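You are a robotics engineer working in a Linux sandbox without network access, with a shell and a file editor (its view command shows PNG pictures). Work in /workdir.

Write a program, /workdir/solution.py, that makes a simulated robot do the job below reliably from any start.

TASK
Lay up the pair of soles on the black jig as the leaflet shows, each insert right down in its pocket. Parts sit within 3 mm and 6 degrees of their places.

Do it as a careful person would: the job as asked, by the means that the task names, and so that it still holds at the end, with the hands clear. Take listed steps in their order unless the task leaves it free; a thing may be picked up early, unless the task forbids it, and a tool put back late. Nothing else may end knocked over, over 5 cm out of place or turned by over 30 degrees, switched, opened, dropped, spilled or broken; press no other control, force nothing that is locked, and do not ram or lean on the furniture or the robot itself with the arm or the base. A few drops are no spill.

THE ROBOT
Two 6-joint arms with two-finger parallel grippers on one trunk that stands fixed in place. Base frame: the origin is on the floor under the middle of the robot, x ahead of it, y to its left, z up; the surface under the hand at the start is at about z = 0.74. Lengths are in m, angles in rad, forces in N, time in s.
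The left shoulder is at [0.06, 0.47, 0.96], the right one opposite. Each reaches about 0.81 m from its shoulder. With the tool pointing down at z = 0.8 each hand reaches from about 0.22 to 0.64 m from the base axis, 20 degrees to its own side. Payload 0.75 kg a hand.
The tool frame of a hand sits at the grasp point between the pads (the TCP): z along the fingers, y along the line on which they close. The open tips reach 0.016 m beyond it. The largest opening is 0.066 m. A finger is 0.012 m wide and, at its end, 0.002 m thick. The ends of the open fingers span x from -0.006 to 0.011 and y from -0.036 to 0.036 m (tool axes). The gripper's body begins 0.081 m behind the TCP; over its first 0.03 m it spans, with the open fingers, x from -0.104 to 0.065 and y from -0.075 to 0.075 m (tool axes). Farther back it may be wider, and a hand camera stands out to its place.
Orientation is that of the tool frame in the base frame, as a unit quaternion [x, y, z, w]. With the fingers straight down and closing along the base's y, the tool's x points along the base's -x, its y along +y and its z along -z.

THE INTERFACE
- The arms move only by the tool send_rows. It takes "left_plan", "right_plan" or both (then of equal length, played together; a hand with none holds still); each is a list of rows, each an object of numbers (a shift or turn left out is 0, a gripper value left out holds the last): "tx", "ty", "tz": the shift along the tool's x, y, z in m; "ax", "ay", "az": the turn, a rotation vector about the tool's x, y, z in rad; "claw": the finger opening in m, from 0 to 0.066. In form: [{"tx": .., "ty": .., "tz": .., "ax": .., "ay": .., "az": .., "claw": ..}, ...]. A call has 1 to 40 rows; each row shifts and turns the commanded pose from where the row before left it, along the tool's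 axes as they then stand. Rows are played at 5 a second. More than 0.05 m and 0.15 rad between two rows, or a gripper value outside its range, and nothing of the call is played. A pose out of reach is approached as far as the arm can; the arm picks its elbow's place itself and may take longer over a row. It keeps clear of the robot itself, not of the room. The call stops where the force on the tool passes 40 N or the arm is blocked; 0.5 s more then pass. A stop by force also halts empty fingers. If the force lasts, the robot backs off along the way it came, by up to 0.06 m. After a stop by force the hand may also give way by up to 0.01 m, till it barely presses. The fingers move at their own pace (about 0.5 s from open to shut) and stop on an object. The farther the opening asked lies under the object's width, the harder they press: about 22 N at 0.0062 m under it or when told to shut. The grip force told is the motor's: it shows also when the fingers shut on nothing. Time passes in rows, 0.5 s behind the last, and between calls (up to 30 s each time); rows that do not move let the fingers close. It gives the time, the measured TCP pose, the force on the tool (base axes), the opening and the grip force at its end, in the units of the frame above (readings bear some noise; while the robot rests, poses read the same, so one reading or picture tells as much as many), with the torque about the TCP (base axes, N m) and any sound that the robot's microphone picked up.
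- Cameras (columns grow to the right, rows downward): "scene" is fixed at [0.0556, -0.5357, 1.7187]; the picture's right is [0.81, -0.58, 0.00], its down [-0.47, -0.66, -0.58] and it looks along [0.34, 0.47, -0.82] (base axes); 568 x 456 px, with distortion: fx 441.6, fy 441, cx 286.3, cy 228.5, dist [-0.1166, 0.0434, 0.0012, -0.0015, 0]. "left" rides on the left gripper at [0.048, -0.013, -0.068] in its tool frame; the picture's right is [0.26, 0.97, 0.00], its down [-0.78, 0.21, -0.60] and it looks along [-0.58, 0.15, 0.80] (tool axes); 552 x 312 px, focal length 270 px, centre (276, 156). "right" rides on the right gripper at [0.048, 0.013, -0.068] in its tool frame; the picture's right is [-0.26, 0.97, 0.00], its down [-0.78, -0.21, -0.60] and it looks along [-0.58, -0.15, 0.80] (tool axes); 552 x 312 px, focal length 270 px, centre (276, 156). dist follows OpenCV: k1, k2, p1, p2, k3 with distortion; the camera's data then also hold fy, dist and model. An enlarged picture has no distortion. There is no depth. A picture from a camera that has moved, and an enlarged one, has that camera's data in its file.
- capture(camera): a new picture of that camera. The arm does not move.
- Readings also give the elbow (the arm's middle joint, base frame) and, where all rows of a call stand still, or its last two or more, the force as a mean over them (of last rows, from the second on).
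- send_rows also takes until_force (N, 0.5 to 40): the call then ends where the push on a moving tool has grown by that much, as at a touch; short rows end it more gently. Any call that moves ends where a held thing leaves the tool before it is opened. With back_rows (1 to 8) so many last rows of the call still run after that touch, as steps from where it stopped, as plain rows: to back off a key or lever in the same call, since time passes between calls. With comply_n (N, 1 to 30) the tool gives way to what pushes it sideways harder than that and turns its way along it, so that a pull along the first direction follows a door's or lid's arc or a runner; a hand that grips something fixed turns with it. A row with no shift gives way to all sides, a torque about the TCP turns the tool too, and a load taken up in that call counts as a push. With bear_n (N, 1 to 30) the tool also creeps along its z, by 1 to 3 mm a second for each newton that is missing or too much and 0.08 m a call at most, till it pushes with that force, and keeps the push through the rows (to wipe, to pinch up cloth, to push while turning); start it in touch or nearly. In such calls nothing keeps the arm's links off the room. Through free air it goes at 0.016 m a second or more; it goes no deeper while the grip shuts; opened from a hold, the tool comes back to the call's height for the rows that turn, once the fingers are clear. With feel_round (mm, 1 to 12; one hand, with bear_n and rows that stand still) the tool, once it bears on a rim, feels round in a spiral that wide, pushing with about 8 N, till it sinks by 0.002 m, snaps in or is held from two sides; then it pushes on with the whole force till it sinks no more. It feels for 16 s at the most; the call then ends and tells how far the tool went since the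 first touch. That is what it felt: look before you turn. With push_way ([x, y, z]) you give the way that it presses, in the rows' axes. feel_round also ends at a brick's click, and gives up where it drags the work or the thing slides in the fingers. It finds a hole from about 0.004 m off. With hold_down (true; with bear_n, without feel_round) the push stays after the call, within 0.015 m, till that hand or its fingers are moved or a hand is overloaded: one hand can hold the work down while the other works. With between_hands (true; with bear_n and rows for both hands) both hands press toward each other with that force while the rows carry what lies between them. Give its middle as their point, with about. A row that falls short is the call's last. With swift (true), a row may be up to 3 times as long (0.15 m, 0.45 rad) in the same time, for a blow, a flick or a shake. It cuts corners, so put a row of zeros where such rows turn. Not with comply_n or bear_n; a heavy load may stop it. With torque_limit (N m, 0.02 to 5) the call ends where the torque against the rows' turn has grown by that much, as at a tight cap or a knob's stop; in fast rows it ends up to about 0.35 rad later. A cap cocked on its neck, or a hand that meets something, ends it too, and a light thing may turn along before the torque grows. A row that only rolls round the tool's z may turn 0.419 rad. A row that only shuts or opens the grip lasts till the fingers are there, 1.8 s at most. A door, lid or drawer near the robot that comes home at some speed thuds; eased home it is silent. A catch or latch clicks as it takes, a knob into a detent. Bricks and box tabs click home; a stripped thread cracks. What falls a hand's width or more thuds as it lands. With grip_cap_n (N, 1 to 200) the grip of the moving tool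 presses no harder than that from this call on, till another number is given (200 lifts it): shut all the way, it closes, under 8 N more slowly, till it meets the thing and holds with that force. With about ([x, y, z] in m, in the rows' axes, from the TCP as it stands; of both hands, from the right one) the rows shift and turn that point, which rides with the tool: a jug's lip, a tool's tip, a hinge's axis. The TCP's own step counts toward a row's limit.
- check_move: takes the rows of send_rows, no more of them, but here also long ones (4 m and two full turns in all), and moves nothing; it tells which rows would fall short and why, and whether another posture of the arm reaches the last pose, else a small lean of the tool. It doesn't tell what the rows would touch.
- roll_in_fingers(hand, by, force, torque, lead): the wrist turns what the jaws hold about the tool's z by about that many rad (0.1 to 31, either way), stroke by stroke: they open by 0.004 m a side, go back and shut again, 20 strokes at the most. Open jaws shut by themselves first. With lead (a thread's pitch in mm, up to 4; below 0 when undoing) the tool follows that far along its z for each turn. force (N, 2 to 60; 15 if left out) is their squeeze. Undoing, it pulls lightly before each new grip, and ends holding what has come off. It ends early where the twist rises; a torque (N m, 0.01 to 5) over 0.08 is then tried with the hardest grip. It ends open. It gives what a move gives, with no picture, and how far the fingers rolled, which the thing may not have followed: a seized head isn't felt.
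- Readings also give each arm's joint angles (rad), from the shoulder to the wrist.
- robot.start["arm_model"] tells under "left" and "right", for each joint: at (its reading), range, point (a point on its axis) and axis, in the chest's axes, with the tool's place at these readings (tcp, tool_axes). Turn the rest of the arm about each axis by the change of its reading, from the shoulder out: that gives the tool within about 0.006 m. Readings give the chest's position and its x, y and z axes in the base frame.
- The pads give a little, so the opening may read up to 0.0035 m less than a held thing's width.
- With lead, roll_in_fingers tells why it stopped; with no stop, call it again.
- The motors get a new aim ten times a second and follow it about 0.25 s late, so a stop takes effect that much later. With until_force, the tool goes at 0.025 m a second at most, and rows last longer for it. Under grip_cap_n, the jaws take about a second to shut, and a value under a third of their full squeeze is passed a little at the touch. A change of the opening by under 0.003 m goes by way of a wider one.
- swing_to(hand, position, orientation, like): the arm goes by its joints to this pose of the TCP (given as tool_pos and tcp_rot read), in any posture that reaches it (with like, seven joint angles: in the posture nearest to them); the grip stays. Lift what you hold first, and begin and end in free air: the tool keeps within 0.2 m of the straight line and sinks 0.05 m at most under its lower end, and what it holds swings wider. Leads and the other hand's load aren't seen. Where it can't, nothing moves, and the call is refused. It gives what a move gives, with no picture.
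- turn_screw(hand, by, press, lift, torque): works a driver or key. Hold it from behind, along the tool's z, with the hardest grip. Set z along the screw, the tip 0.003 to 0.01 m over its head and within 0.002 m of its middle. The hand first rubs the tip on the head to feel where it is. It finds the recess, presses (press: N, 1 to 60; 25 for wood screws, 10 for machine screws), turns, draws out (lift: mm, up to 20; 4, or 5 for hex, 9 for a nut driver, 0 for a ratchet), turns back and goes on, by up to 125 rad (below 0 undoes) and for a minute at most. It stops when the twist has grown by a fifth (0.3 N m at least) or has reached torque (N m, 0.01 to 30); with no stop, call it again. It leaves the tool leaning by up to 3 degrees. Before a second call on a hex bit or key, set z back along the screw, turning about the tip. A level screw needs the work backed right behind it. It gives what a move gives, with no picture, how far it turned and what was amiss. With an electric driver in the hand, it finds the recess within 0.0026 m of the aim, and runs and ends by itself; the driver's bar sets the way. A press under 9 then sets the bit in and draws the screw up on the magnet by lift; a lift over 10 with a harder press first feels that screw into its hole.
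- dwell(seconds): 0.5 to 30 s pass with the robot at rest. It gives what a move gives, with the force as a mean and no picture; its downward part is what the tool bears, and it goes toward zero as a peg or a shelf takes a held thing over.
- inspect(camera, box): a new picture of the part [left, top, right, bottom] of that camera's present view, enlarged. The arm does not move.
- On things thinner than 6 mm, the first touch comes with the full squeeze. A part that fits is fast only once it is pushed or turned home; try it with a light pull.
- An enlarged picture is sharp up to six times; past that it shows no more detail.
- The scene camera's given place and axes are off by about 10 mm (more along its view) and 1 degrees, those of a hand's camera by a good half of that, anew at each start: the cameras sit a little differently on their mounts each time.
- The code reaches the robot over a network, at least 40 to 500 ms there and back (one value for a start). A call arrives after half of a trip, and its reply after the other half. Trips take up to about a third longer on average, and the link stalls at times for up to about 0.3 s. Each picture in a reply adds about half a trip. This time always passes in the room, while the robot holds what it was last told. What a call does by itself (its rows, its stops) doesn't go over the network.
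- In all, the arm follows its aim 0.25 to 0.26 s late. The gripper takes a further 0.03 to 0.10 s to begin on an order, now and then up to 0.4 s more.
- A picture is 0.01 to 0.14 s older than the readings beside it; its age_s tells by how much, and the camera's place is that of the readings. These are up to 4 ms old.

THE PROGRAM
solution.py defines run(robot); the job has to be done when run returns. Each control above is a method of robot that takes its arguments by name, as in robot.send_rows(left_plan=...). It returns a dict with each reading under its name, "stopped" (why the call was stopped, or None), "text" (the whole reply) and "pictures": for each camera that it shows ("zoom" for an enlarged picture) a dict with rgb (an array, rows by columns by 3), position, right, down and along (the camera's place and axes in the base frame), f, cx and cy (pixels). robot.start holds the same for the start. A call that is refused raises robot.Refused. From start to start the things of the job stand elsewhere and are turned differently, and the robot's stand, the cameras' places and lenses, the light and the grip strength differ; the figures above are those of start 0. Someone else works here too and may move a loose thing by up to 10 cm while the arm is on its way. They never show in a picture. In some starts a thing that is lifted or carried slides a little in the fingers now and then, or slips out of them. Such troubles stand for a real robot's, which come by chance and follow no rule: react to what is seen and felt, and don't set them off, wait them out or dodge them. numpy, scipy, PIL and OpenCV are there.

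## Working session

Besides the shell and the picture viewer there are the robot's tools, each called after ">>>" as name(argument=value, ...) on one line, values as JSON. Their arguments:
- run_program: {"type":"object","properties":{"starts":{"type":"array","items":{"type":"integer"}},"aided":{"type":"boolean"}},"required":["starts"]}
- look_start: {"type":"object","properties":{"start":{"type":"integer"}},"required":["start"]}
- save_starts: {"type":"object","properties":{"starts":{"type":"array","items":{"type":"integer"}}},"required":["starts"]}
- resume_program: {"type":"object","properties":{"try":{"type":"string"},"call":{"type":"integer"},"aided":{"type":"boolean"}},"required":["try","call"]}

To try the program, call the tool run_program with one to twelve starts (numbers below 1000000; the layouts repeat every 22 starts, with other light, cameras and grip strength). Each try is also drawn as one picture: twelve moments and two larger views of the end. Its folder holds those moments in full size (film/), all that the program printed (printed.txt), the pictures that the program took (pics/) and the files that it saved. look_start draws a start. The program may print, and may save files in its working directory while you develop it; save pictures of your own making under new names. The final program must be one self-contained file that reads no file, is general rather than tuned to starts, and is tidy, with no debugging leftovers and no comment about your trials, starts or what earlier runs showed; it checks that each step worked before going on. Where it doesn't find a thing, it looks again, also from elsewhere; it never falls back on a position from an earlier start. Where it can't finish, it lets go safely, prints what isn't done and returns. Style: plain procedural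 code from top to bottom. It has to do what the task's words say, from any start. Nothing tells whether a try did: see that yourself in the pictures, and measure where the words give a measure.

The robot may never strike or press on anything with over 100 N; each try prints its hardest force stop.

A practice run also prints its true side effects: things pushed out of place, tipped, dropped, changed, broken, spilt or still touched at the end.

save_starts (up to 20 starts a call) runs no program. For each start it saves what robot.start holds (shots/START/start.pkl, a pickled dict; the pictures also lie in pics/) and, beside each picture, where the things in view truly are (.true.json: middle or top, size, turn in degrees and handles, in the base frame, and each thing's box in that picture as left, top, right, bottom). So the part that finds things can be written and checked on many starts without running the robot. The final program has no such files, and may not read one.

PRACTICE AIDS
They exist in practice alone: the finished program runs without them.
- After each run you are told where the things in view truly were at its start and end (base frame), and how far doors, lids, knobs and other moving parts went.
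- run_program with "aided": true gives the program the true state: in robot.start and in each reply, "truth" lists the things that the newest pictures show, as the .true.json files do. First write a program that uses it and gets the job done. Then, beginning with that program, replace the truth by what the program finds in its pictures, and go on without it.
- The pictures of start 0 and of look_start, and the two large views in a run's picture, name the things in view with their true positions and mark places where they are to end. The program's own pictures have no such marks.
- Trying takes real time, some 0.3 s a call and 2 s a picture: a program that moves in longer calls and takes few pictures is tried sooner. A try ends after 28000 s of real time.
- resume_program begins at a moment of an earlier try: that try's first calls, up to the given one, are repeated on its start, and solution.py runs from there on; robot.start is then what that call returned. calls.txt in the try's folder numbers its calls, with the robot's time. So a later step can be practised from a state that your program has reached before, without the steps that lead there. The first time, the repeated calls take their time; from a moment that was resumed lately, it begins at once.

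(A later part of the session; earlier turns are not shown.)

```bash
cd /workdir && cat src/c_vision.py src/d_calib.py src/dev_log.py src/e_world.py
```

```text
# ---------------------------------------------------------------- seeing

# Cross sections of a finger: tool z, least and greatest x, inner and outer y from the pad.
FINGER = MM * np.array([(15.5, -1.5, 9, 0, 2), (-42, -15.5, 25, 3.5, 17),
                        (-50, -17, 31.5, 8, 24), (-66, -20, 31.5, 8, 26)])
# How far a thing may be from where it is expected: shifts and turns in its own axes, and how
# much wider it may look.
FIXED = 1e-5
LYING = np.array((0.02, 0.02, 0.001, 0.005, 0.005, 0.3, FIXED))
ANYHOW = np.array((0.03, 0.03, 0.03, 0.15, 0.15, 0.3, FIXED))


def finger_corners(width):
    """Corners by finger and cross section, in the tool frame."""
    return np.array([[[(x, side * (width / 2 + y), z) for x in (x0, x1) for y in (y0, y1)]
                      for z, x0, x1, y0, y1 in FINGER] for side in (-1, 1)])


def photo(hand):
    arm = arms[hand]
    shot = world["robot"].capture(camera=hand)["pictures"][hand]
    arm["joints"] = joint_angles(hand, given_camera(shot) @ inverse(arm["mount"]))
    return {"hand": hand, "joints": arm["joints"], "width": arm["width"], "rgb": shot["rgb"],
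            "focus": shot["f"], "middle": np.array((shot["cx"], shot["cy"])) - 0.5}


def camera_of(picture):
    errors = arms[picture["hand"]]["errors"]
    if picture.get("errors") is not errors:
        picture.update(errors=errors, camera=camera_pose(picture["hand"], picture["joints"], errors))
    return picture["camera"]


def project(picture, points):
    """Pixels of points that are given in the camera's frame."""
    depth = np.maximum(points[..., 2:], 1e-3)
    return points[..., :2] / depth * picture["focus"] + picture["middle"]


def sample(image, pixels):
    pixels = np.clip(pixels, -9, 9999).astype(np.float32)
    return cv2.remap(image.astype(np.float32), pixels, None, cv2.INTER_LINEAR)


def clear_view(picture):
    """Mask of what neither the fingers nor what they hold hide."""
    hidden = np.zeros(picture["rgb"].shape[:2], np.uint8)
    to_camera = inverse(camera_of(picture))
    tool = to_camera @ tool_pose(picture["hand"], picture["joints"])
    for finger in () if picture["width"] is None else apply(tool, finger_corners(picture["width"])):
        for first, second in zip(finger, finger[1:]):
            corners = np.vstack([first, second])
            points = np.linspace(corners[:, None], corners[None], 12).reshape(-1, 3)
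            points = points[points[:, 2] > 4 * MM]
            if len(points):
                cv2.fillConvexPoly(hidden, cv2.convexHull(np.int32(project(picture, points))), 1)
    for thing, place in picture.get("covers", ()):
        for share in (0, 0.5, 1):
            points = np.c_[thing["outline"], share * thing["height"]]
            pixels = project(picture, apply(to_camera @ place, points))
            cv2.fillPoly(hidden, [np.int32(pixels)], 1)
    hidden[[0, -1]] = hidden[:, [0, -1]] = 1
    return 1 - cv2.dilate(hidden, cv2.getStructuringElement(cv2.MORPH_ELLIPSE, (9, 9)))


def match_edges(thing, in_camera, picture, mask, reach):
    """Look for each edge point within some pixels across the edge.

    Returns the points, their pixels as found, the ways across, and which of them are in
    view and which were found."""
    top, bottom = (project(picture, apply(in_camera, thing[key])) for key in ("top", "bottom"))
    ahead = thing["top"] + 1e-4 * thing["along"]
    across = (project(picture, apply(in_camera, ahead)) - top)[:, ::-1] * (-1, 1)
    across /= length(across)[:, None] + 1e-12
    lower = np.sum((bottom - top) * across, axis=1, keepdims=True) > 0
    points, pixels = np.where(lower, thing["bottom"], thing["top"]), np.where(lower, bottom, top)

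    offsets = np.arange(-reach - 4, reach + 4.1, 0.5)
    strip = pixels[:, None] + offsets[:, None] * across[:, None]
    profile = np.einsum("ijk,ik->ij", sample(picture["rgb"], strip), thing["colour"])
    step = -2 * ndimage.gaussian_filter1d(profile, 1.5, order=1)
    crest = -8 * ndimage.gaussian_filter1d(profile, 2.5, order=2)
    free = sample(mask, strip)[:, 7:-7] > 0.5
    strength, offsets = np.where(thing["line"][:, None], crest, step)[:, 7:-7], offsets[7:-7]
    before, here, after = strength[:, :-2], strength[:, 1:-1], strength[:, 2:]
    peaks = (here >= before) & (here > after) & free[:, 1:-1] & (here > 2.5)
    liking = peaks * here * (1 - 0.6 * (offsets[1:-1] / reach) ** 2)
    best = np.arange(len(points)), liking.argmax(axis=1)
    bend = np.minimum(before[best] - 2 * here[best] + after[best], -1e-6)
    shift = offsets[1:-1][best[1]] + 0.25 * np.clip((before[best] - after[best]) / bend, -1, 1)
    in_view = free[:, len(offsets) // 2] & (apply(in_camera, points)[:, 2] > 0.02)
    return points, pixels + shift[:, None] * across, across, in_view, in_view & peaks[best]


def track(thing, expected, spread, pictures, reaches=(10, 6, 4, 2.5, 2)):
    """Fit a thing's pose to its edges in pictures, and how much wider it looks than it is.

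    Returns the pose, the share of its edges in view that fit, how much of the thing was
    in view (1 for all of it in one picture), and the matches of the last picture."""
    place, wider, blur = expected, 0, thing["blur"]
    views = [(each, inverse(camera_of(each)), clear_view(each)) for each in pictures]
    for reach in np.maximum(reaches, np.round(3.3 * blur) / 2):
        found = [match_edges(thing, to_camera @ place, picture, mask, reach)
                 for picture, to_camera, mask in views]
        for _ in range(3):
            slopes = [np.diag(1 / spread)]
            misses, fitting = [np.r_[between(expected, place), wider] / spread], 0
            for (picture, to_camera, _), (points, pixels, across, _, good) in zip(views, found):
                points, pixels, across = points[good], pixels[good], across[good]
                seen = apply(to_camera @ place, points)
                scale = picture["focus"] / seen[:, 2]
                miss = np.sum((project(picture, seen) - pixels) * across, axis=1) + wider * scale
                way = np.c_[across, -np.sum(across * seen[:, :2], axis=1) / seen[:, 2]]
                way = way * scale[:, None] @ (to_camera @ place)[:3, :3]
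                weight = 1 / np.hypot(1, 4 * miss / reach) / blur
                slopes.append(np.c_[way, np.cross(points, way), scale] * weight[:, None])
                misses.append(miss * weight)
                close = np.abs(miss) < blur
                fitting += close.sum()
            step = -np.linalg.lstsq(np.vstack(slopes), np.concatenate(misses), rcond=None)[0]
            place, wider = place @ pose(step[:3], step[3:6]), wider + step[6]
    in_view = sum(each[3].sum() for each in found)
    return {"pose": place, "fit": fitting / max(in_view, 1), "seen": in_view / len(thing["top"]), "wider": wider,
            "matches": (points[close], pixels[close], across[close])}


def top_view(picture, box, height, cell):
    """The picture laid on a level plane (rows along x), and where it shows that plane."""
    x, y = np.meshgrid(np.arange(box[0], box[1], cell), np.arange(box[2], box[3], cell),
                       indexing="ij")
    points = apply(inverse(camera_of(picture)), np.dstack([x, y, np.full_like(x, height)]))
    pixels = project(picture, points)
    steep = length(points) < 1.9 * (camera_of(picture)[2, 3] - height)
    return sample(picture["rgb"], pixels), steep & (sample(clear_view(picture), pixels) > 0.9)


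def candidates(thing, pictures, box, base, cell, count):
    """The likeliest level poses of a thing in a box (x from, x to, y from, y to)."""
    colours, which = np.unique(np.c_[thing["colour"], thing["line"]], axis=0, return_inverse=True)
    which, angles = which.ravel(), np.arange(16) * np.pi / 8
    margin = int(length(thing["top"][:, :2]).max() / cell) + 2
    wide = np.add(box, margin * cell * np.array((-1, 1, -1, 1)))
    votes, voters = 0, 0
    for picture in pictures:
        image, valid = top_view(picture, wide, base + thing["top"][:, 2].mean(), cell / 2)
        image, valid = cv2.pyrDown(image), cv2.erode(np.uint8(valid), np.ones((5, 5)))[::2, ::2]
        layers = []
        for *colour, line in colours:
            value = image @ np.float32(colour)
            down, right = np.gradient(value)
            crest = cv2.morphologyEx(value, cv2.MORPH_TOPHAT, np.ones((3, 3)))
            for angle in angles:
                step = -down * np.cos(angle) - right * np.sin(angle)
                sharp = np.maximum(step, 0) ** 3 / (down ** 2 + right ** 2 + 1e-3)
                vote = cv2.dilate(np.float32(crest if line else sharp), np.ones((2, 2)))
                layers.append(vote / (vote + 6) * valid)
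        votes, voters = votes + np.array(layers), voters + np.float32(valid)
    votes = np.where(voters > 0, votes / np.maximum(voters, 1), np.float32(0.2))

    rows, columns = np.subtract(voters.shape, 2 * margin)
    best, best_yaw = np.zeros((rows, columns), np.float32), np.zeros((rows, columns))
    picked = np.arange(0, len(which), max(1, len(which) // 48))
    for yaw in np.arange(0, 2 * np.pi / thing["turns"], max(2 / margin, 0.07)):
        points = np.int32(np.round(apply(spin(2, yaw), thing["top"][picked]) / cell)) + margin
        out = apply(spin(2, yaw - np.pi / 2), thing["along"][picked])
        layer = 16 * which[picked] + np.int32(
            np.round(np.arctan2(out[:, 1], out[:, 0]) * 8 / np.pi)) % 16
        score = sum(votes[k, i:i + rows, j:j + columns] for k, (i, j, _) in zip(layer, points))
        best, best_yaw = np.maximum(best, score), np.where(score > best, yaw, best_yaw)
    peaks = np.argwhere(best == ndimage.maximum_filter(best, 7))
    peaks = peaks[np.argsort(-best[tuple(peaks.T)])[:count]]
    return [(best[i, j] / len(picked),
             pose((box[0] + i * cell, box[2] + j * cell, base), (0, 0, best_yaw[i, j])))
            for i, j in peaks]


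# ---------------------------------------------------------------- calibrating on the jig

BENCH = (0.18, 0.8, -0.7, 0.64)


def fit_calibration(sightings):
    """Fit both arms' errors and the jig's pose to the jig's edges as they were seen."""
    def unpack(values):
        jig = pose((*values[60:62], TABLE), (0, 0, values[62]))
        return dict(zip(HANDS, values[:60].reshape(2, 30))), jig

    def misses(values):
        errors, jig = unpack(values)
        result = [values[:60] / np.tile(ERROR_SPREAD, 2)]
        for hand in HANDS:
            mine = [each for each in sightings if each[0]["hand"] == hand]
            joints = np.reshape([picture["joints"] for picture, _ in mine], (-1, 6))
            views = inverse(camera_pose(hand, joints, errors[hand])) @ jig
            for view, (picture, (points, pixels, across)) in zip(views, mine):
                miss = np.sum((project(picture, apply(view, points)) - pixels) * across, axis=1)
                result.append(miss * np.sqrt(40 / len(miss)) / 0.5)
        return np.concatenate(result)

    start = np.r_[arms["left"]["errors"], arms["right"]["errors"],
                  world["jig"][:2, 3], yaw_of(world["jig"])]
    fit = optimize.least_squares(misses, start, method="lm", x_scale=0.01, ftol=1e-4)
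    errors, world["jig"] = unpack(fit.x)
    for hand in HANDS:
        arms[hand]["errors"] = errors[hand]
    return 0.5 * np.sqrt(np.sum(fit.fun[60:] ** 2) / (40 * len(sightings)))


def sight_jig(picture, search):
    """The jig's edges in one picture, or None."""
    jig = SHAPES["jig"]
    guesses = [world["jig"]] if "jig" in world else []
    if search:
        guesses += [guess for _, guess in candidates(jig, [picture], BENCH, TABLE, 0.004, 2)]
    fits = [track(jig, guess @ spin(2, turn * np.pi), ANYHOW, [picture], (20, 14, 10, 6, 4, 2))
            for guess in guesses for turn in range(1 + search)]
    best = max(fits, key=lambda fit: fit["fit"] * (fit["seen"] > 0.3))
    return best if best["fit"] > 0.7 and best["seen"] > 0.3 else None


def sight_fingertips(hand, pictures):
    """Measure where the open fingertips lie before the camera."""
    ground = np.percentile([picture["rgb"] for picture in pictures], 75, axis=0)
    picture = dict(pictures[0], rgb=60 * np.log(ground + 60), width=None)
    expected = tool_pose(hand, picture["joints"])
    fit = track(fingertips_shape(), expected, np.repeat((0.003, 0.003, FIXED), (3, 3, 1)),
                [picture], (14, 10, 6, 4, 2))
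    note("fingertips", hand, fit["fit"], between(expected, fit["pose"]) * 1000)
    if fit["fit"] > 0.7:
        arms[hand]["tips"] = arms[hand]["tips"] @ inverse(expected) @ fit["pose"]


def viewpoint(hand, target, distance, turn):
    """The tool poses from which the upper half of the picture shows a target."""
    sight = distance * np.array([(0, -0.2, 0.98)])
    tool = np.array(turn)
    tool[..., :3, 3] = target - apply(turn @ arms[hand]["mount"], sight)[..., 0, :]
    return tool


def jig_viewpoints(hand, count):
    """Postures that look at the jig and differ from one another as much as possible."""
    turns = np.array([pointing(heading, lean, ahead) for heading in np.arange(12) * np.pi / 6
                      for lean in (0.1, 0.35, 0.6) for ahead in (0, 1)])
    tools = np.concatenate([viewpoint(hand, apply(world["jig"], np.array([(x, y, 0)]))[0], far, turns)
                            for x in (-0.03, 0.03) for y in (-0.03, 0.03) for far in (0.17, 0.27)])
    joints = joints_for(hand, tools)
    downward = (tools @ arms[hand]["mount"])[:, 2, 2] < -0.72
    joints = joints[allowed(joints, 0.12) & downward & (tools[:, 2, 3] > TABLE + 0.085)]
    chosen = [arms[hand]["joints"]]
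    for _ in range(count):
        apart = length((joints[:, None] - chosen) * (4, 3, 2, 2, 2, 0.7)).min(axis=1)
        chosen.append(joints[apart.argmax()])
    return sorted(chosen[1:], key=lambda each: each[5] * np.sign(-chosen[0][5]))


def park(hand):
    spot = arms[hand]["shoulder"] * (1, 0.8, 1) + (0.28, 0, 0.03)
    return travel(hand, pose(spot) @ pointing(0, 0.2, 1), claw=OPEN)


def survey(hand, shift=0.0):
    """Pictures of this hand's half of the bench from above."""
    side, pictures = np.sign(arms[hand]["shoulder"][1]), []
    for x, y, heading, lean in ((0.5, 0.45, 1.75, 0.45), (0.33, 0.36, 0.15, 0.4),
                                (0.48, 0.35, 0.15, 0.4), (0.63, 0.35, 0.15, 0.5),
                                (0.64, 0.15, -0.1, 0.6), (0.48, 0.13, 0, 0.4), (0.34, 0.06, 0, 0.4)):
        target = (x + shift, side * (y - shift) - 0.03, TABLE)
        if travel(hand, viewpoint(hand, target, 0.33, pointing(side * heading, lean, 1)), OPEN):
            pictures.append(photo(hand))
    return pictures


def calibrate(hand, overview, sightings):
    """Look at the jig from many postures and fit the arm's errors. Returns the pictures."""
    close_ups = []
    for picture in overview[:-3:-1] + overview[2:3]:
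        fit = sight_jig(picture, not any(each["hand"] == hand for each, _ in sightings))
        if fit:
            world.setdefault("jig", flat(fit["pose"], TABLE))
            sightings.append((picture, fit["matches"]))
            fit_calibration(sightings)
    if "jig" not in world:
        return close_ups
    for joints in jig_viewpoints(hand, 9):
        travel(hand, tool_pose(hand, joints))
        picture = photo(hand)
        fit = sight_jig(picture, False) or sight_jig(picture, True)
        if fit:
            close_ups.append(picture)
            sightings.append((picture, fit["matches"]))
            rms = fit_calibration(sightings)
    note("calibrated", hand, len(close_ups), rms)
    return close_ups


import pickle as _pickle, time as _time
np.set_printoptions(precision=4, suppress=True, linewidth=200)
LOG = []
TRUTH = {}
_notes = open("notes.txt", "w")
def note(*a):
    print(round(world.get("time", 0), 1), *a, file=_notes, flush=True)
class Spy:
    def __init__(self, robot):
        self.robot, self.start, self.Refused, self.n = robot, robot.start, robot.Refused, 0
    def __getattr__(self, name):
        def call(**kw):
            r = getattr(self.robot, name)(**kw)
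            self.n += 1
            if "time_s" in r: world["time"] = r["time_s"]; world["reply"] = r
            if "truth" in r: world["truth"] = r["truth"]
            if r.get("stopped") or "short" in r["text"]: note("CALL", self.n, name, r["stopped"], r["text"][:200].replace("\n", " "))
            return r
        return call
_photo = photo
def photo(hand):
    p = _photo(hand)
    p.update(n=world["robot"].n, tag=world.get("tag"), truth=world.get("truth"), load=arms[hand]["load"] and dict(arms[hand]["load"]), parts=[dict(q) for q in world.get("parts", [])])
    LOG.append(p)
    return p
def dump(name="log.pkl"):
    _pickle.dump((LOG, arms, {k: v for k, v in world.items() if k != "robot"}), open(name, "wb"))


def checkpoint(label):
    note("CHECKPOINT", world["robot"].n, label)
    _pickle.dump((arms, {k: v for k, v in world.items() if k != "robot"}), open(f"state{world['robot'].n}.pkl", "wb"))
def restore(robot, path):
    a, w = _pickle.load(open(path, "rb")); arms.update(a); world.update(w); world["robot"] = robot
    robot.n = int(path.split("state")[-1][:-4])
def truth_of(part):
    names = {"cushion": "heel cushion", "shank": "arch shank", "pad": "forefoot pad"}
    name = names.get(part["name"]) or part["name"].replace(" ", "-foot ")
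    T = [t for t in world.get("truth") or [] if t["name"] == name]
    if not T: return None
    t = min(T, key=lambda t: length(np.subtract(t["centre"][:2], part["pose"][:2, 3])))
    return {k: t.get(k) for k in ("centre", "yaw", "tilt", "foot_top_z")}


# ---------------------------------------------------------------- where the parts are

CELL = 2 * MM
JIG_TOP = TABLE + JIG_SIZE[2]
# The robot's platform ends at FRONT and is so high; tall things stand behind BACK.
FRONT, PLATFORM, BACK = 0.2, 0.835, 0.68
WORK_AREA = (0.23, 0.74, -0.58, 0.52)
# An insert's colour as a share of the table's, and how far its brightness and hue may stray.
INSERT_SHADES = {"cushion": ((0.35, 0.97, 0.56), 0.4, 0.45),
                 "shank": ((0.53, 0.57, 0.66), 0.19, 0.14),
                 "pad": ((1.15, 0.7, 0.33), 0.3, 0.35)}


def looks_of(name):
    return [SHAPES[name]] + [SHANK_ON_DARK] * (name == "shank")


def tilt_of(matrix):
    return np.arccos(np.clip(matrix[..., 2, 2], -1, 1))


def locate(name, expected, spread, pictures, reaches=(14, 10, 6, 4, 2.5, 2)):
    """The best fit of a part near an expected pose."""
    fits = [track(thing, expected, spread, pictures, reaches) for thing in looks_of(name)]
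    return max(fits, key=lambda fit: fit["fit"])


def note_table_colour(hand, pictures):
    pixels = np.vstack([image[valid] for image, valid in
                        (top_view(picture, BENCH, TABLE, 2 * CELL) for picture in pictures)])
    brightness = pixels.mean(axis=1)
    arms[hand]["table"] = np.median(pixels[brightness > 0.7 * np.percentile(brightness, 80)], axis=0)


def shades(pictures, box, height):
    """The pictures merged on a level plane, as logarithms of colour over the table's colour."""
    layers = []
    for picture in pictures:
        image, valid = top_view(picture, box, height, CELL)
        shade = np.log((image + 1) / arms[picture["hand"]]["table"])
        layers.append(np.where(valid[..., None], np.float32(shade), np.float32(9)))
    layers = np.sort(layers, axis=0)
    count = np.sum(layers < 9, axis=0, keepdims=True)
    middle = [np.take_along_axis(layers, np.maximum(count - k, 0) // 2, axis=0)[0] for k in (0, 1)]
    return np.mean(middle, axis=0), count[0, ..., 0] > 0


def insert_candidates(name, pictures, box, base):
    """(Score, pose) of the patches that have an insert's colour and outline."""
    colour, brightness_spread, hue_spread = INSERT_SHADES[name]
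    long, wide, radius, height = INSERTS[name]
    shade, seen = shades(pictures, box, base + height)
    off = shade - np.log(colour)
    like = np.exp(-0.5 * (off.mean(axis=2) / brightness_spread) ** 2
                  - 0.5 * (np.ptp(off, axis=2) / hue_spread) ** 2)
    like[~seen] = 0.5
    yaws, scores = np.arange(0, 2 * np.pi / SHAPES[name]["turns"], np.pi / 20), []
    grid = CELL * np.moveaxis(np.mgrid[-22:23, -22:23], 0, -1)
    for yaw in yaws:
        local = grid @ spin(2, yaw)[:2, :2]
        beyond = np.abs(local) - (long / 2 - radius, wide / 2 - radius)
        out = length(np.maximum(beyond, 0)) - radius
        around = (out > 2 * MM) & (out < 7 * MM)
        ends = around & (beyond[..., 0] > beyond[..., 1])
        inside, *outside = (cv2.filter2D(like, -1, mask / mask.sum()) for mask in (
            out < -2 * MM, around, ends & (local[..., 0] > 0), ends & (local[..., 0] < 0)))
        scores.append(inside - 0.5 * (outside[0] + np.max(outside, axis=0)))
    best, best_yaw = np.max(scores, axis=0), yaws[np.argmax(scores, axis=0)]
    return [(best[i, j], pose((box[0] + i * CELL, box[2] + j * CELL, base), (0, 0, best_yaw[i, j])))
            for i, j in np.argwhere((best == ndimage.maximum_filter(best, 19)) & (best > 0.15))]


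def search(name, pictures, box, base):
    """(Score, pose) of whatever looks like such a part lying at this height in a box."""
    thing, found = SHAPES[name], []
    if name in INSERTS:
        return insert_candidates(name, pictures, box, base)
    for score, guess in candidates(thing, pictures, box, base, 2 * CELL, 3):
        fits = [track(thing, guess, LYING, [picture], (5, 4, 3, 2)) for picture in pictures]
        fit = max(fits, key=lambda each: each["fit"] * min(1, each["seen"] / 0.5))
        found.append((score * fit["fit"], fit["pose"]))
    return found


def jig_box():
    x, y = world["jig"][:2, 3]
    return x - 0.17, x + 0.17, y - 0.16, y + 0.16


def on_jig(place, margin=0):
    return np.all(np.abs(between(world["jig"], place)[:2]) < JIG_SIZE[:2] / 2 + margin)


def cells(points):
    index = np.int32((points[..., :2] - BENCH[::2]) / CELL)
    return tuple(np.moveaxis(np.clip(index, 0, np.subtract(world["ground"].shape, 1)), -1, 0))


def filling(thing):
    """Points all over the top of a thing."""
    rim = np.c_[thing["outline"], thing["height"]]
    rim = interpolate.interp1d(range(len(rim) + 1), np.vstack([rim, rim[:1]]), axis=0)(
        np.arange(0, len(rim), 1 / 8))
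    count = int(np.abs(rim[:, 1]).max() / MM)
    return np.linspace(rim * (1, 0, 1), rim, count).reshape(-1, 3)


def lying_parts():
    return [part for part in world["parts"] if part["pose"] is not None]


def map_ground(pictures):
    """Note how high the bench is without the parts, taking what isn't bare table as raised."""
    shade, seen = shades(pictures, BENCH, TABLE)
    world["ground"] = ground = np.full(seen.shape, TABLE + 0.011)
    parts = np.zeros(seen.shape, bool)
    for part in lying_parts():
        parts[cells(apply(part["pose"], filling(SHAPES[part["name"]])))] = True
    bare = seen & (np.ptp(shade, axis=2) < 0.13) & (shade.mean(axis=2) > -0.35)
    bare = ndimage.binary_opening(bare, np.ones((5, 5))) | ndimage.binary_dilation(parts, None, 6)
    bare = ndimage.binary_closing(bare, np.ones((5, 5)))
    x = BENCH[0] + CELL * np.indices(seen.shape)[0]
    ground[bare] = TABLE
    ground[~bare & seen & (x > BACK)] = TABLE + 0.2
    ground[x < FRONT] = PLATFORM
    ground[cells(apply(world["jig"], filling(SHAPES["jig"])))] = JIG_TOP
    pin = rounded_outline(0, 0, 0, margin=5 * MM)
    for side in FEET.values():
        for middle in (RIGHT_PINS - (0, NEST_SPACING / 2)) * (1, side):
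            points = np.c_[middle + np.vstack([pin, pin / 2, pin / 9]), np.zeros(3 * len(pin))]
            ground[cells(apply(world["jig"], points))] = JIG_TOP + PIN_HEIGHT


def relief(without):
    """The heights of the bench with all the parts but one."""
    heights = world["ground"].copy()
    for part in lying_parts():
        if part is not without:
            points = apply(part["pose"], filling(SHAPES[part["name"]]))
            np.maximum.at(heights, cells(points), points[:, 2])
    return heights


def covers_point(part, point, margin=0):
    """Whether a point lies over or under a part."""
    local = apply(inverse(part["pose"]), np.array([point]))[0, :2] / MM
    outline = np.float32(SHAPES[part["name"]]["outline"] / MM)
    return cv2.pointPolygonTest(outline, tuple(local), True) > -margin / MM


def likeliest(part, pictures, box):
    """The best place for a part that these pictures show, other parts and false finds apart."""
    name, ranked = part["name"], [(0.3, None)]
    found = [each for each in search(name, pictures, box, TABLE) if not on_jig(each[1])]
    found += [each for each in search(name, pictures, jig_box(), JIG_TOP) if on_jig(each[1])]
    for score, place in found:
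        point = place[:3, 3]
        for other in lying_parts():
            if other is not part and other["name"] == name and covers_point(other, point, 4 * MM):
                score = 0
            elif other["name"].endswith("sole") and other is not part and covers_point(other, point):
                score -= 0.2
        score -= 0.4 * sum(length(point[:2] - ghost[:2]) < 0.012 for ghost in part["ghosts"])
        ranked.append((score, place))
    score, place = max(ranked, key=lambda each: each[0])
    note("likeliest", name, sorted([round(float(r[0]), 2) for r in ranked])[::-1][:4], place is not None and place[:3, 3])
    return place
```

```bash
cd /workdir && cat src/f_plan.py
```

```text
# ---------------------------------------------------------------- getting about

CRUISE = TABLE + 0.07
FINGERTIP = np.array((0.002, 0, 0.0155))
# Outer corners of the hand camera and of the gripper's body, in the tool frame.
HOUSING = MM * np.array([(x, y, z) for x, half, z in (
    (67, 30, -55), (30, 75, -81), (-30, 75, -81), (-70, 25, -90), (-100, 25, -94), (-110, 25, -115))
    for y in (-half, 0, half)])


def hand_points(width):
    corners = finger_corners(width)
    tips = [corners[:, 0] + share * (corners[:, 1] - corners[:, 0])
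            for share in (0, 0.07, 0.15, 0.27, 0.45, 0.7, 1)]
    return np.vstack([np.reshape(tips, (-1, 3)), corners[:, 2:].reshape(-1, 3), HOUSING])


def body_points(hand):
    """Points of the hand and of what it holds."""
    points, load = hand_points(OPEN), arms[hand]["load"]
    if load is None:
        return points
    outline = SHAPES[load["name"]]["outline"][::4]
    return np.vstack([points, apply(inverse(load["grip"]), np.c_[outline, np.zeros(len(outline))])])


def nearest_joints(hand, tool, near):
    """Allowed joints that come closest to a pose without a full turn of the wrist."""
    return np.clip(near + wrapped(joints_for(hand, tool) - near), LOWEST - 0.08, HIGHEST + 0.08)


def slopes(hand, joints):
    """How the tool shifts and turns with each joint."""
    frames = links(hand, joints)
    axes = np.stack([frames[i][..., :3, axis] for i, axis in enumerate((2, 1, 1, 0, 1, 0))], -1)
    levers = np.stack([(frames[-1] - frame)[..., :3, 3] for frame in frames[:-1]], -1)
    return np.cross(axes, levers, axis=-2), axes


def route(hand, start, goal):
    """Joint waypoints above all that lies about, clear of the leaflet, with a load kept level."""
    share = np.linspace(0, 1, 17)[:, None]
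    path = straight = start + share * (goal - start)
    first, last = tool_pose(hand, np.array([start, goal]))
    places = first[:3, 3] + share * (last - first)[:3, 3]
    body, load = body_points(hand), arms[hand]["load"]
    back = np.maximum(np.maximum(apply(first, body)[:, 0].max() - 0.15 * share[:, 0], BACK),
                      apply(last, body)[:, 0].max() - 0.15 * (1 - share[:, 0]))
    for turn in range(14):
        tools = tool_pose(hand, path)
        points = apply(tools, body)
        if turn > 2:
            floor = np.where(points[..., 0] < FRONT + 0.02, PLATFORM + 0.035, CRUISE)
            places[:, 2] += 0.7 * np.maximum(floor - points[..., 2], 0).max(axis=1)
            places[:, 0] -= 0.7 * np.maximum(points[..., 0].max(axis=1) - back, 0)
        shifts, turns = slopes(hand, path)
        rows, misses = [shifts / 0.01, np.tile(np.eye(6) / 0.4, (len(path), 1, 1))], [
            (places - tools[:, :3, 3]) / 0.01, (straight - path) / 0.4]
        if load:
            up = tools[:, :3, :3] @ load["grip"][2, :3]
            rows.append(turns[:, :2] / 0.15)
            misses.append(np.cross(up, (0, 0, 1))[:, :2] / 0.15)
        step = np.linalg.pinv(np.hstack(rows)) @ np.hstack(misses)[..., None]
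        bend = path - straight + np.clip(0.7 * step[..., 0], -0.2, 0.2)
        bend[[0, -1]] = 0
        bend[:, 3:] = ndimage.gaussian_filter1d(bend[:, 3:], 0.8, axis=0, mode="nearest")
        path = np.clip(straight + bend, np.minimum(LOWEST, straight), np.maximum(HIGHEST, straight))
    return [*path[1:-1], goal]


def column(hand, joints):
    """Joint waypoints from a posture straight up to the height for travel."""
    tool = tool_pose(hand, joints)
    rise = CRUISE - apply(tool, body_points(hand))[:, 2].min()
    return [nearest_joints(hand, raised(tool, height), joints)
            for height in np.linspace(0, max(rise, 0), 4)]


def travel(hand, tool, claw=None):
    """Go up, over and down to a pose. Tells whether the hand got there."""
    arm, goal = arms[hand], joints_for(hand, tool)
    if not allowed(goal, -0.08):
        note("not allowed", hand, goal)
        return False
    up, down = column(hand, arm["aim"]), column(hand, goal)[::-1]
    legs = [(up, 0.5), (route(hand, up[-1], down[0]), 0.8 if arm["load"] else 1), (down, 0.4)]
    return move(hand, legs, rest=2, claw=claw)


def glide(hand, shift, turn=(0, 0, 0), pace=0.2, **options):
    """Shift and turn the tool's aim a little, in the bench's axes."""
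    aim = tool_pose(hand, arms[hand]["aim"])
    aim = pose(aim[:3, 3] + shift, turn) @ pose(-aim[:3, 3]) @ aim
    return move(hand, [([nearest_joints(hand, aim, arms[hand]["aim"])], pace)], rest=2, **options)


def way_to(hand, tool):
    return tool[:3, 3] - tool_pose(hand)[:3, 3]


def on_slope(hand, tool, height):
    """A pose on a slanting way down to another, along which every joint turns one way only.

    Friction then holds the joints back by the same amount all along."""
    joints = joints_for(hand, tool)
    out, side, up = spin(2, joints[0])[:3, :3].T
    rolls = [joints_for(hand, pose(5 * MM * way) @ tool)[3] - joints[3] for way in (up, side)]
    slant = 0.18 * out + np.copysign(0.3, np.prod(rolls)) * side
    return pose(height * up + max(height - 5.5 * MM, 0) * slant) @ tool


def poise(hand, tool, **options):
    """Go to the upper part of the slope down to a pose."""
    first, second = (nearest_joints(hand, on_slope(hand, tool, height), arms[hand]["aim"])
                     for height in (0.04, 0.026))
    return move(hand, [([first], 0.4), ([second], 0.2)], rest=2, **options)


def home_in(hand, tool):
    """Come down the slope to just over a pose, making up for the lag on the way."""
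    turn = Rotation.from_matrix(tool[:3, :3] @ tool_pose(hand)[:3, :3].T).as_rotvec()
    return all(glide(hand, way_to(hand, on_slope(hand, tool, height)), turn * first)
               for height, first in ((0.014, 1), (0.007, 0), (0.002, 0)))


def rise(hand, height, **options):
    """Lift the hand; the shoulder goes first, since friction holds it back the longest."""
    ahead = np.array((0, -0.012, 0, 0, 0, 0))
    path = [nearest_joints(hand, raised(tool_pose(hand), up), arms[hand]["joints"]) + ahead
            for up in (4 * MM, height / 2, height)]
    return move(hand, [(path[:1], 0.2), (path[1:], 0.4)], rest=2, **options)


# ---------------------------------------------------------------- choosing grips

LEANS = (-0.15, 0.1, 0.3, 0.42, 0.52, 0.61, 0.7)
# How high above a part's underside the fingertips take it.
TIP_HEIGHT = {"outsole": 4 * MM, "midsole": 10 * MM, "cushion": 5.5 * MM,
              "shank": 2.3 * MM, "pad": 4 * MM}


def kind_of(name):
    return name.split()[-1]


def grips_of(name):
    """All grips on a part: the hand, the tool's pose in the part's frame, the width, a cost."""
    kind = kind_of(name)
    if kind == "cushion":
        holds = [((0, 0), 0, 0)]
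    elif kind == "shank":
        holds = [((x * MM, 0), 0, abs(x) / 10) for x in (0, -7, 7, -15, 15)]
    elif kind == "pad":
        holds = [((0, 0), np.radians(angle), cost) for angle, cost in (
            (0, 0), (90, 0), (28, 0.6), (152, 0.6), (45, 1), (135, 1), (60, 1.2), (120, 1.2))]
    else:
        side = FEET[name.split()[0]]
        holds = [((-31.8 * MM, -7.8 * MM * side), turn - 0.037 * side, 0) for turn in (0, np.pi)]
    grips = []
    for (middle, heading, cost), lean, hand in itertools.product(holds, LEANS, HANDS):
        tool = pointing(heading, lean, True)
        tool[:3, 3] = (*middle, TIP_HEIGHT[kind] + 3.5 * MM * abs(lean)) - tool[:3, :3] @ FINGERTIP
        outline = (SHAPES[name]["outline"] - middle) @ spin(2, heading)[:2, :2]
        width = np.ptp(outline[np.abs(outline[:, 0]) < 5 * MM, 1])
        grips.append({"hand": hand, "tool": tool, "width": width, "hold": (hand, middle, heading),
                      "cost": cost + 2.5 * (lean - 0.42) ** 2 + 3 * max(lean - 0.55, 0)})
    return grips


def opening(grip):
    return min(grip["width"] + 10 * MM, OPEN)


def alike(name, places):
    """All the poses in which a part looks as it does in these."""
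    turns = SHAPES[name]["turns"]
    return places[..., None, :, :] @ spin(2, np.arange(turns) * 2 * np.pi / turns)


def grip_costs(grip, places, heights):
    """How awkward a grip is on a part in these poses; infinite where it can't be had."""
    hand, tools = grip["hand"], places.reshape(-1, 4, 4) @ grip["tool"]
    joints = joints_for(hand, np.array([tools, raised(tools, 0.07)]), exact=False)
    room = np.minimum(joints - LOWEST, HIGHEST - joints).min(axis=0)
    costs = np.sum(np.maximum(1 - room / (0.1, 0.1, 0.3, 0.2, 0.3, 0.15), 0) ** 2, axis=1) * 3
    costs[room.min(axis=1) < 0] = np.inf
    if heights is not None:
        possible = np.isfinite(costs)
        points = apply(tools[possible], hand_points(opening(grip)))
        margins = np.where(np.arange(points.shape[1]) < 56, 0.5 * MM, 6 * MM)
        overlap = (heights[cells(points)] + margins - points[..., 2]).max(axis=1, initial=0)
        costs[possible] += np.minimum(overlap, 0.012) / MM * 1.5
    return costs.reshape(places.shape[:-2])


def free_spots(name, heights, jig_too):
    """Poses in which a part can be laid down clear of everything."""
    thing, small = SHAPES[name], name in INSERTS
    yaws = np.arange(0, 2 * np.pi / thing["turns"] - 0.01, np.pi / 12)
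    outline = thing["outline"][::3]
    margin = 25 * MM if small else 7 * MM
    grown = outline + margin * normals(outline)
    points = np.vstack([np.c_[grown * share, 0 * grown[:, 0]] for share in (1, 0.7, 0.3)])
    spots = []
    for level, box, step in [(TABLE, (0.29, 0.63, -0.5, 0.45), 0.03)] + [
            (JIG_TOP, jig_box(), 0.02 if small else 0.01)] * jig_too:
        bearing = np.abs(heights - level) < MM
        clear = ndimage.binary_erosion(heights < level + MM, iterations=2)
        for x, y in itertools.product(np.arange(*box[:2], step), np.arange(*box[2:], step)):
            if bearing[cells(np.array((x, y)))]:
                places = pose((x, y, level)) @ spin(2, yaws)
                under = cells(apply(places, points))
                spots.extend(places[clear[under].all(axis=1) & (bearing[under].mean(axis=1) > 0.85)])
    return np.reshape(spots, (-1, 4, 4))


def plan(part, target, set_aside=False):
    """The next carry toward a target: grip, where it takes the part and where it leaves it.

    Where no grip serves at both ends, the part is laid down on the way and taken anew."""
    name, grips = part["name"], grips_of(part["name"])
    heights = relief(part)
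    wider = ndimage.maximum_filter(heights, 3)
    starts, ends = alike(name, part["pose"]), alike(name, target)
    taking = np.array([grip_costs(grip, starts, wider) for grip in grips])
    for failed, start in part["failed"]:
        same = [(grip["hold"] == failed["hold"]) * (1 + np.allclose(grip["tool"], failed["tool"]))
                for grip in grips]
        taking += np.outer(same, length(between(start, starts)[:, 3:]) < 0.5)
    leaving = np.array([grip_costs(grip, ends, None) + grip["cost"] for grip in grips])
    to_go = leaving.min(axis=1)
    totals = taking.min(axis=1) + to_go + (np.inf if set_aside else 0)
    best = totals.argmin()
    end = ends[leaving[best].argmin()], True
    if totals[best] > 4:
        places = free_spots(name, heights, jig_too=not set_aside)
        spots = alike(name, places)
        at_spots = np.array([grip_costs(grip, spots, wider) + grip["cost"] / 2 for grip in grips])
        there = at_spots.min(axis=2)
        detour = 4 + 3 * (length(places[:, :2, 3] - part["pose"][:2, 3])
                          + length(places[:, :2, 3] - target[:2, 3]))
        for _ in range(2):
            by_spot = there + (there + to_go[:, None]).min(axis=0) + detour
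            to_go = np.minimum(to_go, by_spot.min(axis=1, initial=np.inf))
        by_spot += taking.min(axis=1)[:, None]
        if by_spot.min(initial=np.inf) < totals[best]:
            best, spot = np.unravel_index(by_spot.argmin(), by_spot.shape)
            totals[best], end = by_spot.min(), (spots[spot, at_spots[best, spot].argmin()], False)
    note("plan", name, grips[best]["hand"], f"cost {totals[best]:.1f} take {taking[best].min():.1f} lean {np.arccos(-grips[best]['tool'][2, 2]):.2f}", end[1], end[0][:3, 3], round(yaw_of(end[0]), 2))
    if np.isfinite(totals[best]):
        return grips[best], starts[taking[best].argmin()], *end
```

```bash
cd /workdir && cat src/g_handle.py src/h_run.py
```

```text
# ---------------------------------------------------------------- looking at parts

def leeway(name, shift, height, tilt, turn):
    """How far a part's pose may be from the expected one. Only so much of it can be seen."""
    if name not in INSERTS:
        return np.array((shift, shift, height, tilt / 2, tilt, turn, FIXED))
    return np.array((shift, shift, height, FIXED, tilt if name == "shank" else FIXED,
                     FIXED if name == "cushion" else turn, 0.5 * MM))


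def look_at(name, expected, pictures):
    """Where a part lies, seen from close by, or None."""
    fit = locate(name, expected, leeway(name, 0.02, 0.008, 0.15, 0.3), pictures,
                 (20, 14, 10, 6, 4, 2.5, 2))
    note("  look", name, len(pictures), f"fit {fit['fit']:.2f} seen {fit['seen']:.2f} wider {fit['wider']*1000:.2f}", between(expected, fit["pose"]) * 1000, f"z {fit['pose'][2,3]:.4f}")
    return fit["pose"] if fit["fit"] > 0.6 and fit["seen"] > 0.25 * len(pictures) else None


def use(hand):
    """Get the other hand out of the way."""
    if world.get("busy", hand) != hand:
        park(world["busy"])
    world["busy"] = hand


def views_of(point, hand, distance, spread):
    """Pictures of a place from either side of it."""
    use(hand)
    pictures, way = [], point[:2] - arms[hand]["shoulder"][:2]
    turns = np.array([pointing(np.arctan2(way[1], way[0]) + turn, lean, True)
                      for turn in (0, -0.3, 0.3) for lean in (0.45, 0.55, 0.3, 0.7, 0.1)])
    for side in (-spread, spread):
        tools = pose((*(side * way[::-1] * (-1, 1) / length(way)), 0)) @ viewpoint(
            hand, point, distance, turns)
        tools = tools[allowed(joints_for(hand, tools), 0.05)]
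        if len(tools) and travel(hand, tools[0], OPEN):
            pictures.append(photo(hand))
    return pictures


def nearer_hand(point):
    return HANDS[int(point[1] < 0)]


def find(part):
    """Look for a part round where it was last, and then all over the bench."""
    world["tag"] = "find"
    if part["last seen"] is not None:
        x, y = np.clip(part["last seen"][:2], (0.3, -0.5), (0.64, 0.45))
        pictures = views_of(np.array((x, y, TABLE)), nearer_hand((x, y)), 0.3, 0.05)
        if pictures:
            box = max(x - 0.16, WORK_AREA[0]), x + 0.16, y - 0.2, y + 0.2
            part["pose"] = likeliest(part, pictures, box)
    for shift in (0.03, -0.03):
        if part["pose"] is None:
            pictures = []
            for hand in HANDS:
                use(hand)
                pictures += survey(hand, shift)
            part["pose"] = likeliest(part, pictures, WORK_AREA)
    return part["pose"] is not None


def lose(part, point):
    part.update({"pose": None, "last seen": point, "failed": []})


# ---------------------------------------------------------------- taking and laying parts

# How far over its seat a part's underside first meets the pins or the rim of its recess.
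ENTRY = {"outsole": 10 * MM, "midsole": 13 * MM, "cushion": 11.2 * MM,
         "shank": 6.4 * MM, "pad": 8.6 * MM}
# How high the pins' foot or the rim lies over the seat where the fingers come down.
LEDGE = {"outsole": 0, "midsole": 10.6 * MM, "cushion": 10.6 * MM,
         "shank": 5.2 * MM, "pad": 7.9 * MM}
SETTLED = np.array((0.001, 0.001, 0.0002, 0.001, 0.001, 0.002, FIXED))
DOWN = np.array((0, 0, -1))


def aside(hand, tool, distance, height):
    """A pose higher up and shifted across the fingers, toward the hand's shoulder."""
    across = tool[:2, 1] / length(tool[:2, 1])
    side = np.sign(across @ (arms[hand]["shoulder"] - tool[:3, 3])[:2])
    return pose((*(distance * side * across), height)) @ tool


def tips_height(tool, width):
    return apply(tool, finger_corners(width)[:, 0])[..., 2].min()


def holds(hand):
    return abs(arms[hand]["width"] - arms[hand]["load"]["width"] + 1.5 * MM) < 5 * MM


def held_pose(hand, joints=None):
    return tool_pose(hand, joints) @ inverse(arms[hand]["load"]["grip"])


def let_go(hand, height=0.03):
    """Open the fingers a little and draw the hand up."""
    send(hand, [{"claw": float(opening(arms[hand]["load"]))}, {"tx": 0.0}])
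    arms[hand]["load"] = None
    rise(hand, height)


def dropped(part, hand):
    """Whether the part has left the fingers; it is then lost."""
    if holds(hand):
        return False
    note("  DROPPED", arms[hand]["width"])
    lose(part, held_pose(hand)[:3, 3])
    let_go(hand)
    return True


def take(part, grip, place):
    """Look at a part, grip it and lift it. Tells whether the hand holds it."""
    name, hand, arm = part["name"], grip["hand"], arms[grip["hand"]]
    use(hand)
    part["failed"].append((grip, place))
    if not travel(hand, aside(hand, place @ grip["tool"], 0.04, 0.085), OPEN):
        return False
    world["tag"] = "take far"
    pictures = [photo(hand)]
    seen = look_at(name, place, pictures)
    if seen is not None:
        entry = SHAPES[name]["height"].mean() - TIP_HEIGHT[kind_of(name)] + 1 * MM
        poise(hand, raised(pose((*(seen - place)[:2, 3], 0)) @ place @ grip["tool"], entry))
        world["tag"] = "take near"
        pictures.append(photo(hand))
        seen = look_at(name, seen, pictures)
    if seen is None:
        part["ghosts"].append(place[:3, 3])
        lose(part, place[:3, 3])
        return False
    part["pose"] = seen = flat(seen, seen[2, 3]) if tilt_of(seen) < 0.06 else seen
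    moved = between(place, seen)
    if length(moved[:3]) > 0.012 or length(moved[3:]) > 0.15:
        note("  moved", moved * 1000)
        part["failed"].pop()
        return False

    tool = seen @ grip["tool"]
    tips = apply(tool, finger_corners(opening(grip))[:, 0]).reshape(-1, 3)
    tool = raised(tool, np.clip(np.max(relief(part)[cells(tips)] - tips[:, 2]), 0, entry - 2 * MM))
    send(hand, [{"claw": float(opening(grip))}])
    if home_in(hand, raised(tool, entry)):
        for _ in range(3):
            if way_to(hand, tool)[2] < -0.8 * MM:
                glide(hand, DOWN * -way_to(hand, tool)[2])
    miss = way_to(hand, tool)
    if length(miss[:2]) > 3.5 * MM or miss[2] < -2 * MM:
        note("  blocked", miss * 1000)
        rise(hand, 0.04)
        return False
    send(hand, [{"claw": 0.0}, {"tx": 0.0}])
    arm["load"] = {"name": name, "grip": inverse(seen) @ tool_pose(hand), "width": grip["width"]}
    note("  gripped", -miss * 1000, -way_to(hand, tool) * 1000, f"width {arm['width']*1000:.1f} of {grip['width']*1000:.1f}")
    if holds(hand):
        rise(hand, 0.03)
    if not holds(hand):
        note("  NOT HELD", arm["width"])
        let_go(hand)
        return False
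    part["failed"] = []
    return True


def weigh_grip(hand):
    """Take a picture and measure in it how the part sits in the fingers."""
    picture, load = photo(hand), arms[hand]["load"]
    expected = held_pose(hand)
    fit = locate(load["name"], expected, leeway(load["name"], 0.005, 0.001, 0.06, 0.1), [picture],
                 (20, 14, 10, 6, 4, 2.5, 2))
    note("  held", f"fit {fit['fit']:.2f} seen {fit['seen']:.2f} wider {fit['wider']*1000:.2f}", between(expected, fit["pose"]) * 1000)
    if fit["fit"] > 0.5:
        load["grip"] = inverse(fit["pose"]) @ tool_pose(hand)
    return dict(picture, covers=[(SHAPES[load["name"]], held_pose(hand))])


def lay_down(part, hand, spot):
    """Carry the part to a free spot and leave it there. Tells whether it got there."""
    load = arms[hand]["load"]
    travel(hand, raised(spot, 0.045) @ load["grip"])
    if dropped(part, hand):
        return False
    world["tag"] = "lay"
    weigh_grip(hand)
    if poise(hand, raised(spot, 2 * MM) @ load["grip"]):
        home_in(hand, raised(spot, 2 * MM) @ load["grip"])
    for _ in range(2):
        height = held_pose(hand)[2, 3] - spot[2, 3]
        if height > 1 * MM and holds(hand):
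            glide(hand, DOWN * (min(height, 6 * MM) + 1 * MM))
    if dropped(part, hand):
        return False
    note("  laid", between(spot, held_pose(hand)) * 1000)
    part["pose"] = flat(held_pose(hand), spot[2, 3])
    let_go(hand)
    return True


def base_of(name, foot):
    """What a part is laid on, and the part's pose on that."""
    kind, side = kind_of(name), FEET[foot]
    if kind == "outsole":
        jig = {"name": "jig", "pose": world["jig"]}
        return jig, pose((0, -side * NEST_SPACING / 2, JIG_SIZE[2]))
    if kind == "midsole":
        return world["laid"]["outsole", foot], pose((0, 0, OUTSOLE_FLOOR))
    return world["laid"]["midsole", foot], pose(POCKETS[kind] * (1, side, 1))


def seat_of(name, foot, pictures=()):
    """Where a part belongs. Pictures of what lies under it make that more exact."""
    base, offset = base_of(name, foot)
    if pictures:
        thing = SHAPES[base["name"]]
        if name in INSERTS:
            thing = midsole_shape(foot, [kind for kind in POCKETS if (kind, foot) not in world["laid"]])
        fit = track(thing, base["pose"], SETTLED, pictures, (8, 5, 3, 2))
        note("  seat", f"fit {fit['fit']:.2f} seen {fit['seen']:.2f}", between(base["pose"] @ offset, fit["pose"] @ offset) * 1000)
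        if fit["fit"] > 0.6:
            base["pose"] = fit["pose"]
    return base["pose"] @ offset


def nearest_alike(name, place, near):
    """Of the poses in which a part looks as it does in this one, the nearest to another."""
    if name == "cushion":
        return place @ spin(2, yaw_of(inverse(place) @ near))
    options = alike(name, place)
    return options[length(between(near, options)[:, 3:]).argmin()]


def insert(part, hand, foot, seat):
    """Carry the part over its seat, line it up by sight, lower it in and let go."""
    name, kind, load = part["name"], kind_of(part["name"]), arms[hand]["load"]
    world["tag"] = "insert"
    travel(hand, aside(hand, seat @ load["grip"], 0.04 if name in INSERTS else 0.08, 0.07))
    pictures = []
    for attempt in range(4):
        while len(pictures) < attempt + 2:
            if pictures:
                poise(hand, raised(seat, ENTRY[kind]) @ load["grip"])
            if dropped(part, hand):
                return False
            pictures.append(weigh_grip(hand))
            seat = nearest_alike(name, seat_of(name, foot, pictures), seat)
        home_in(hand, raised(seat, ENTRY[kind]) @ load["grip"])
        miss = way_to(hand, seat @ load["grip"])
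        note("  over", between(seat, held_pose(hand)) * 1000)
        if length(miss[:2]) > (1 + 0.4 * attempt) * MM:
            continue
        depth = max(LEDGE[kind] - tips_height(load["grip"], arms[hand]["width"]), 0)
        for push in range(3):
            glide(hand, miss * (push > 0, push > 0, 0) + DOWN * (1 * MM if push else 1.5 * MM - miss[2] - depth), pace=0.1)
            miss = way_to(hand, seat @ load["grip"])
            note("  in", between(seat, held_pose(hand)) * 1000, f"depth {depth*1000:.1f}")
            if -miss[2] < depth + 1 * MM:
                break
        if -miss[2] < depth + 2 * MM or attempt == 3:
            break
        rise(hand, 0.02)
    else:
        glide(hand, way_to(hand, raised(seat, ENTRY[kind] - 2 * MM) @ load["grip"]))
    if dropped(part, hand):
        return False
    part["pose"] = seat
    let_go(hand)
    return True


def press(part, hand):
    """Push an insert down with the shut fingertips. Tells how high they came to rest over it."""
    top = raised(part["pose"], INSERTS[part["name"]][3])
    tool = tool_pose(hand)
    tips = apply(tool, finger_corners(0)[:, 0]).reshape(-1, 3)
    tool = pose(top[:3, 3] - tips[tips[:, 2] < tips[:, 2].min() + 1.5 * MM].mean(axis=0)) @ tool
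    poise(hand, tool, claw=0)
    glide(hand, way_to(hand, raised(tool, 0.008)))
    glide(hand, way_to(hand, raised(tool, -0.006)), pace=0.1)
    miss = way_to(hand, tool)
    note("  pressed", -miss * 1000)
    rise(hand, 0.03)
    return -miss[2]


def check(part, hand, foot):
    """Look whether a part sits in its place."""
    name, world["tag"] = part["name"], "check"
    tool, pictures = tool_pose(hand), []
    for side in (0.03, -0.03):
        goal = aside(hand, tool, side, 0.02 if name in INSERTS else 0.08)
        move(hand, [([nearest_joints(hand, goal, arms[hand]["aim"])], 0.6)], rest=2, claw=OPEN)
        pictures.append(photo(hand))
    seat = seat_of(name, foot, pictures if name in INSERTS else ())
    seen = look_at(name, part["pose"], pictures)
    if seen is None:
        lose(part, seat[:3, 3])
        return False
    part["pose"] = seen
    outline = np.c_[SHAPES[name]["outline"], SHAPES[name]["height"]]
    off = apply(seen, outline) - apply(nearest_alike(name, seat, seen), outline)
    note("  CHECK", name, foot, f"side {length(off[:, :2]).max()*1000:.1f} up {off[:, 2].min()*1000:.1f} {off[:, 2].max()*1000:.1f}", truth_of(part))
    return length(off[:, :2]).max() < 3 * MM and off[:, 2].max() < 2.5 * MM


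# ---------------------------------------------------------------- the job

def get_ready():
    """Calibrate the arms and find the parts. Tells whether the jig was found."""
    overview, close_ups, sightings = [], [], []
    for hand in HANDS:
        park(hand)
    for hand in HANDS:
        use(hand)
        for shift in (0, 0.03, -0.03):
            world["tag"] = "survey"
            pictures = survey(hand, shift)
            world["tag"] = "jig"
            jig_pictures = calibrate(hand, pictures, sightings)
            if len(jig_pictures) > 5:
                break
        else:
            return False
        sight_fingertips(hand, pictures)
        note_table_colour(hand, pictures)
        overview, close_ups = overview + pictures, close_ups + jig_pictures
    world["parts"] = [{"name": name, "pose": None, "last seen": None, "failed": [], "ghosts": []}
                      for name in list(SHAPES)[1:] + list(INSERTS)]
    for part in world["parts"]:
        part["pose"] = likeliest(part, overview + close_ups * (part["name"] == "shank"), WORK_AREA)
    map_ground(overview)
    return True


def carry(part, foot, set_aside=False):
    """Bring a part into its place on one foot, or only off the jig. Tells whether it is there."""
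    for _ in range(12):
        if part["pose"] is None and not find(part):
            return False
        if set_aside and not on_jig(part["pose"], 0.01):
            return True
        target = raised(world["jig"], 0.03) if set_aside else seat_of(part["name"], foot)
        step = plan(part, target, set_aside)
        if step is None:
            part["ghosts"].append(part["pose"][:3, 3])
            lose(part, part["pose"][:3, 3])
            continue
        grip, start, end, last = step
        hand = grip["hand"]
        if not take(part, grip, start):
            continue
        if not last:
            lay_down(part, hand, end)
        elif insert(part, hand, foot, end):
            if part["name"] in INSERTS:
                press(part, hand)
            if check(part, hand, foot):
                return True
    return False


def lay_up():
    """Clear the jig and lay the parts in the leaflet's order, as far as that works."""
    for part in lying_parts():
        if on_jig(part["pose"], 0.01) and not carry(part, None, set_aside=True):
            return
    for kind, (foot, side) in itertools.product(TIP_HEIGHT, FEET.items()):
        if (kind, foot) in world["laid"]: continue
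        checkpoint(foot + " " + kind)
        free = [part for part in world["parts"] if part["name"] in (kind, f"{foot} {kind}")
                and not any(part is other for other in world["laid"].values())]
        part = min(free, key=lambda each: 1 if each["pose"] is None else side * each["pose"][1, 3])
        if not carry(part, foot):
            return
        world["laid"][kind, foot] = part


def run(robot):
    robot = Spy(robot)
    try:
        if RESUME:
            restore(robot, RESUME)
        else:
            set_up_arms(robot)
            world["laid"] = {}
            if not get_ready(): return
            checkpoint("ready")
        lay_up()
        for hand in HANDS:
            park(hand)
        for kind, foot in itertools.product(TIP_HEIGHT, FEET):
            if (kind, foot) not in world["laid"]:
                print(f"Not done: the {foot} {kind} is not in its place.")
    finally:
        dump()
```

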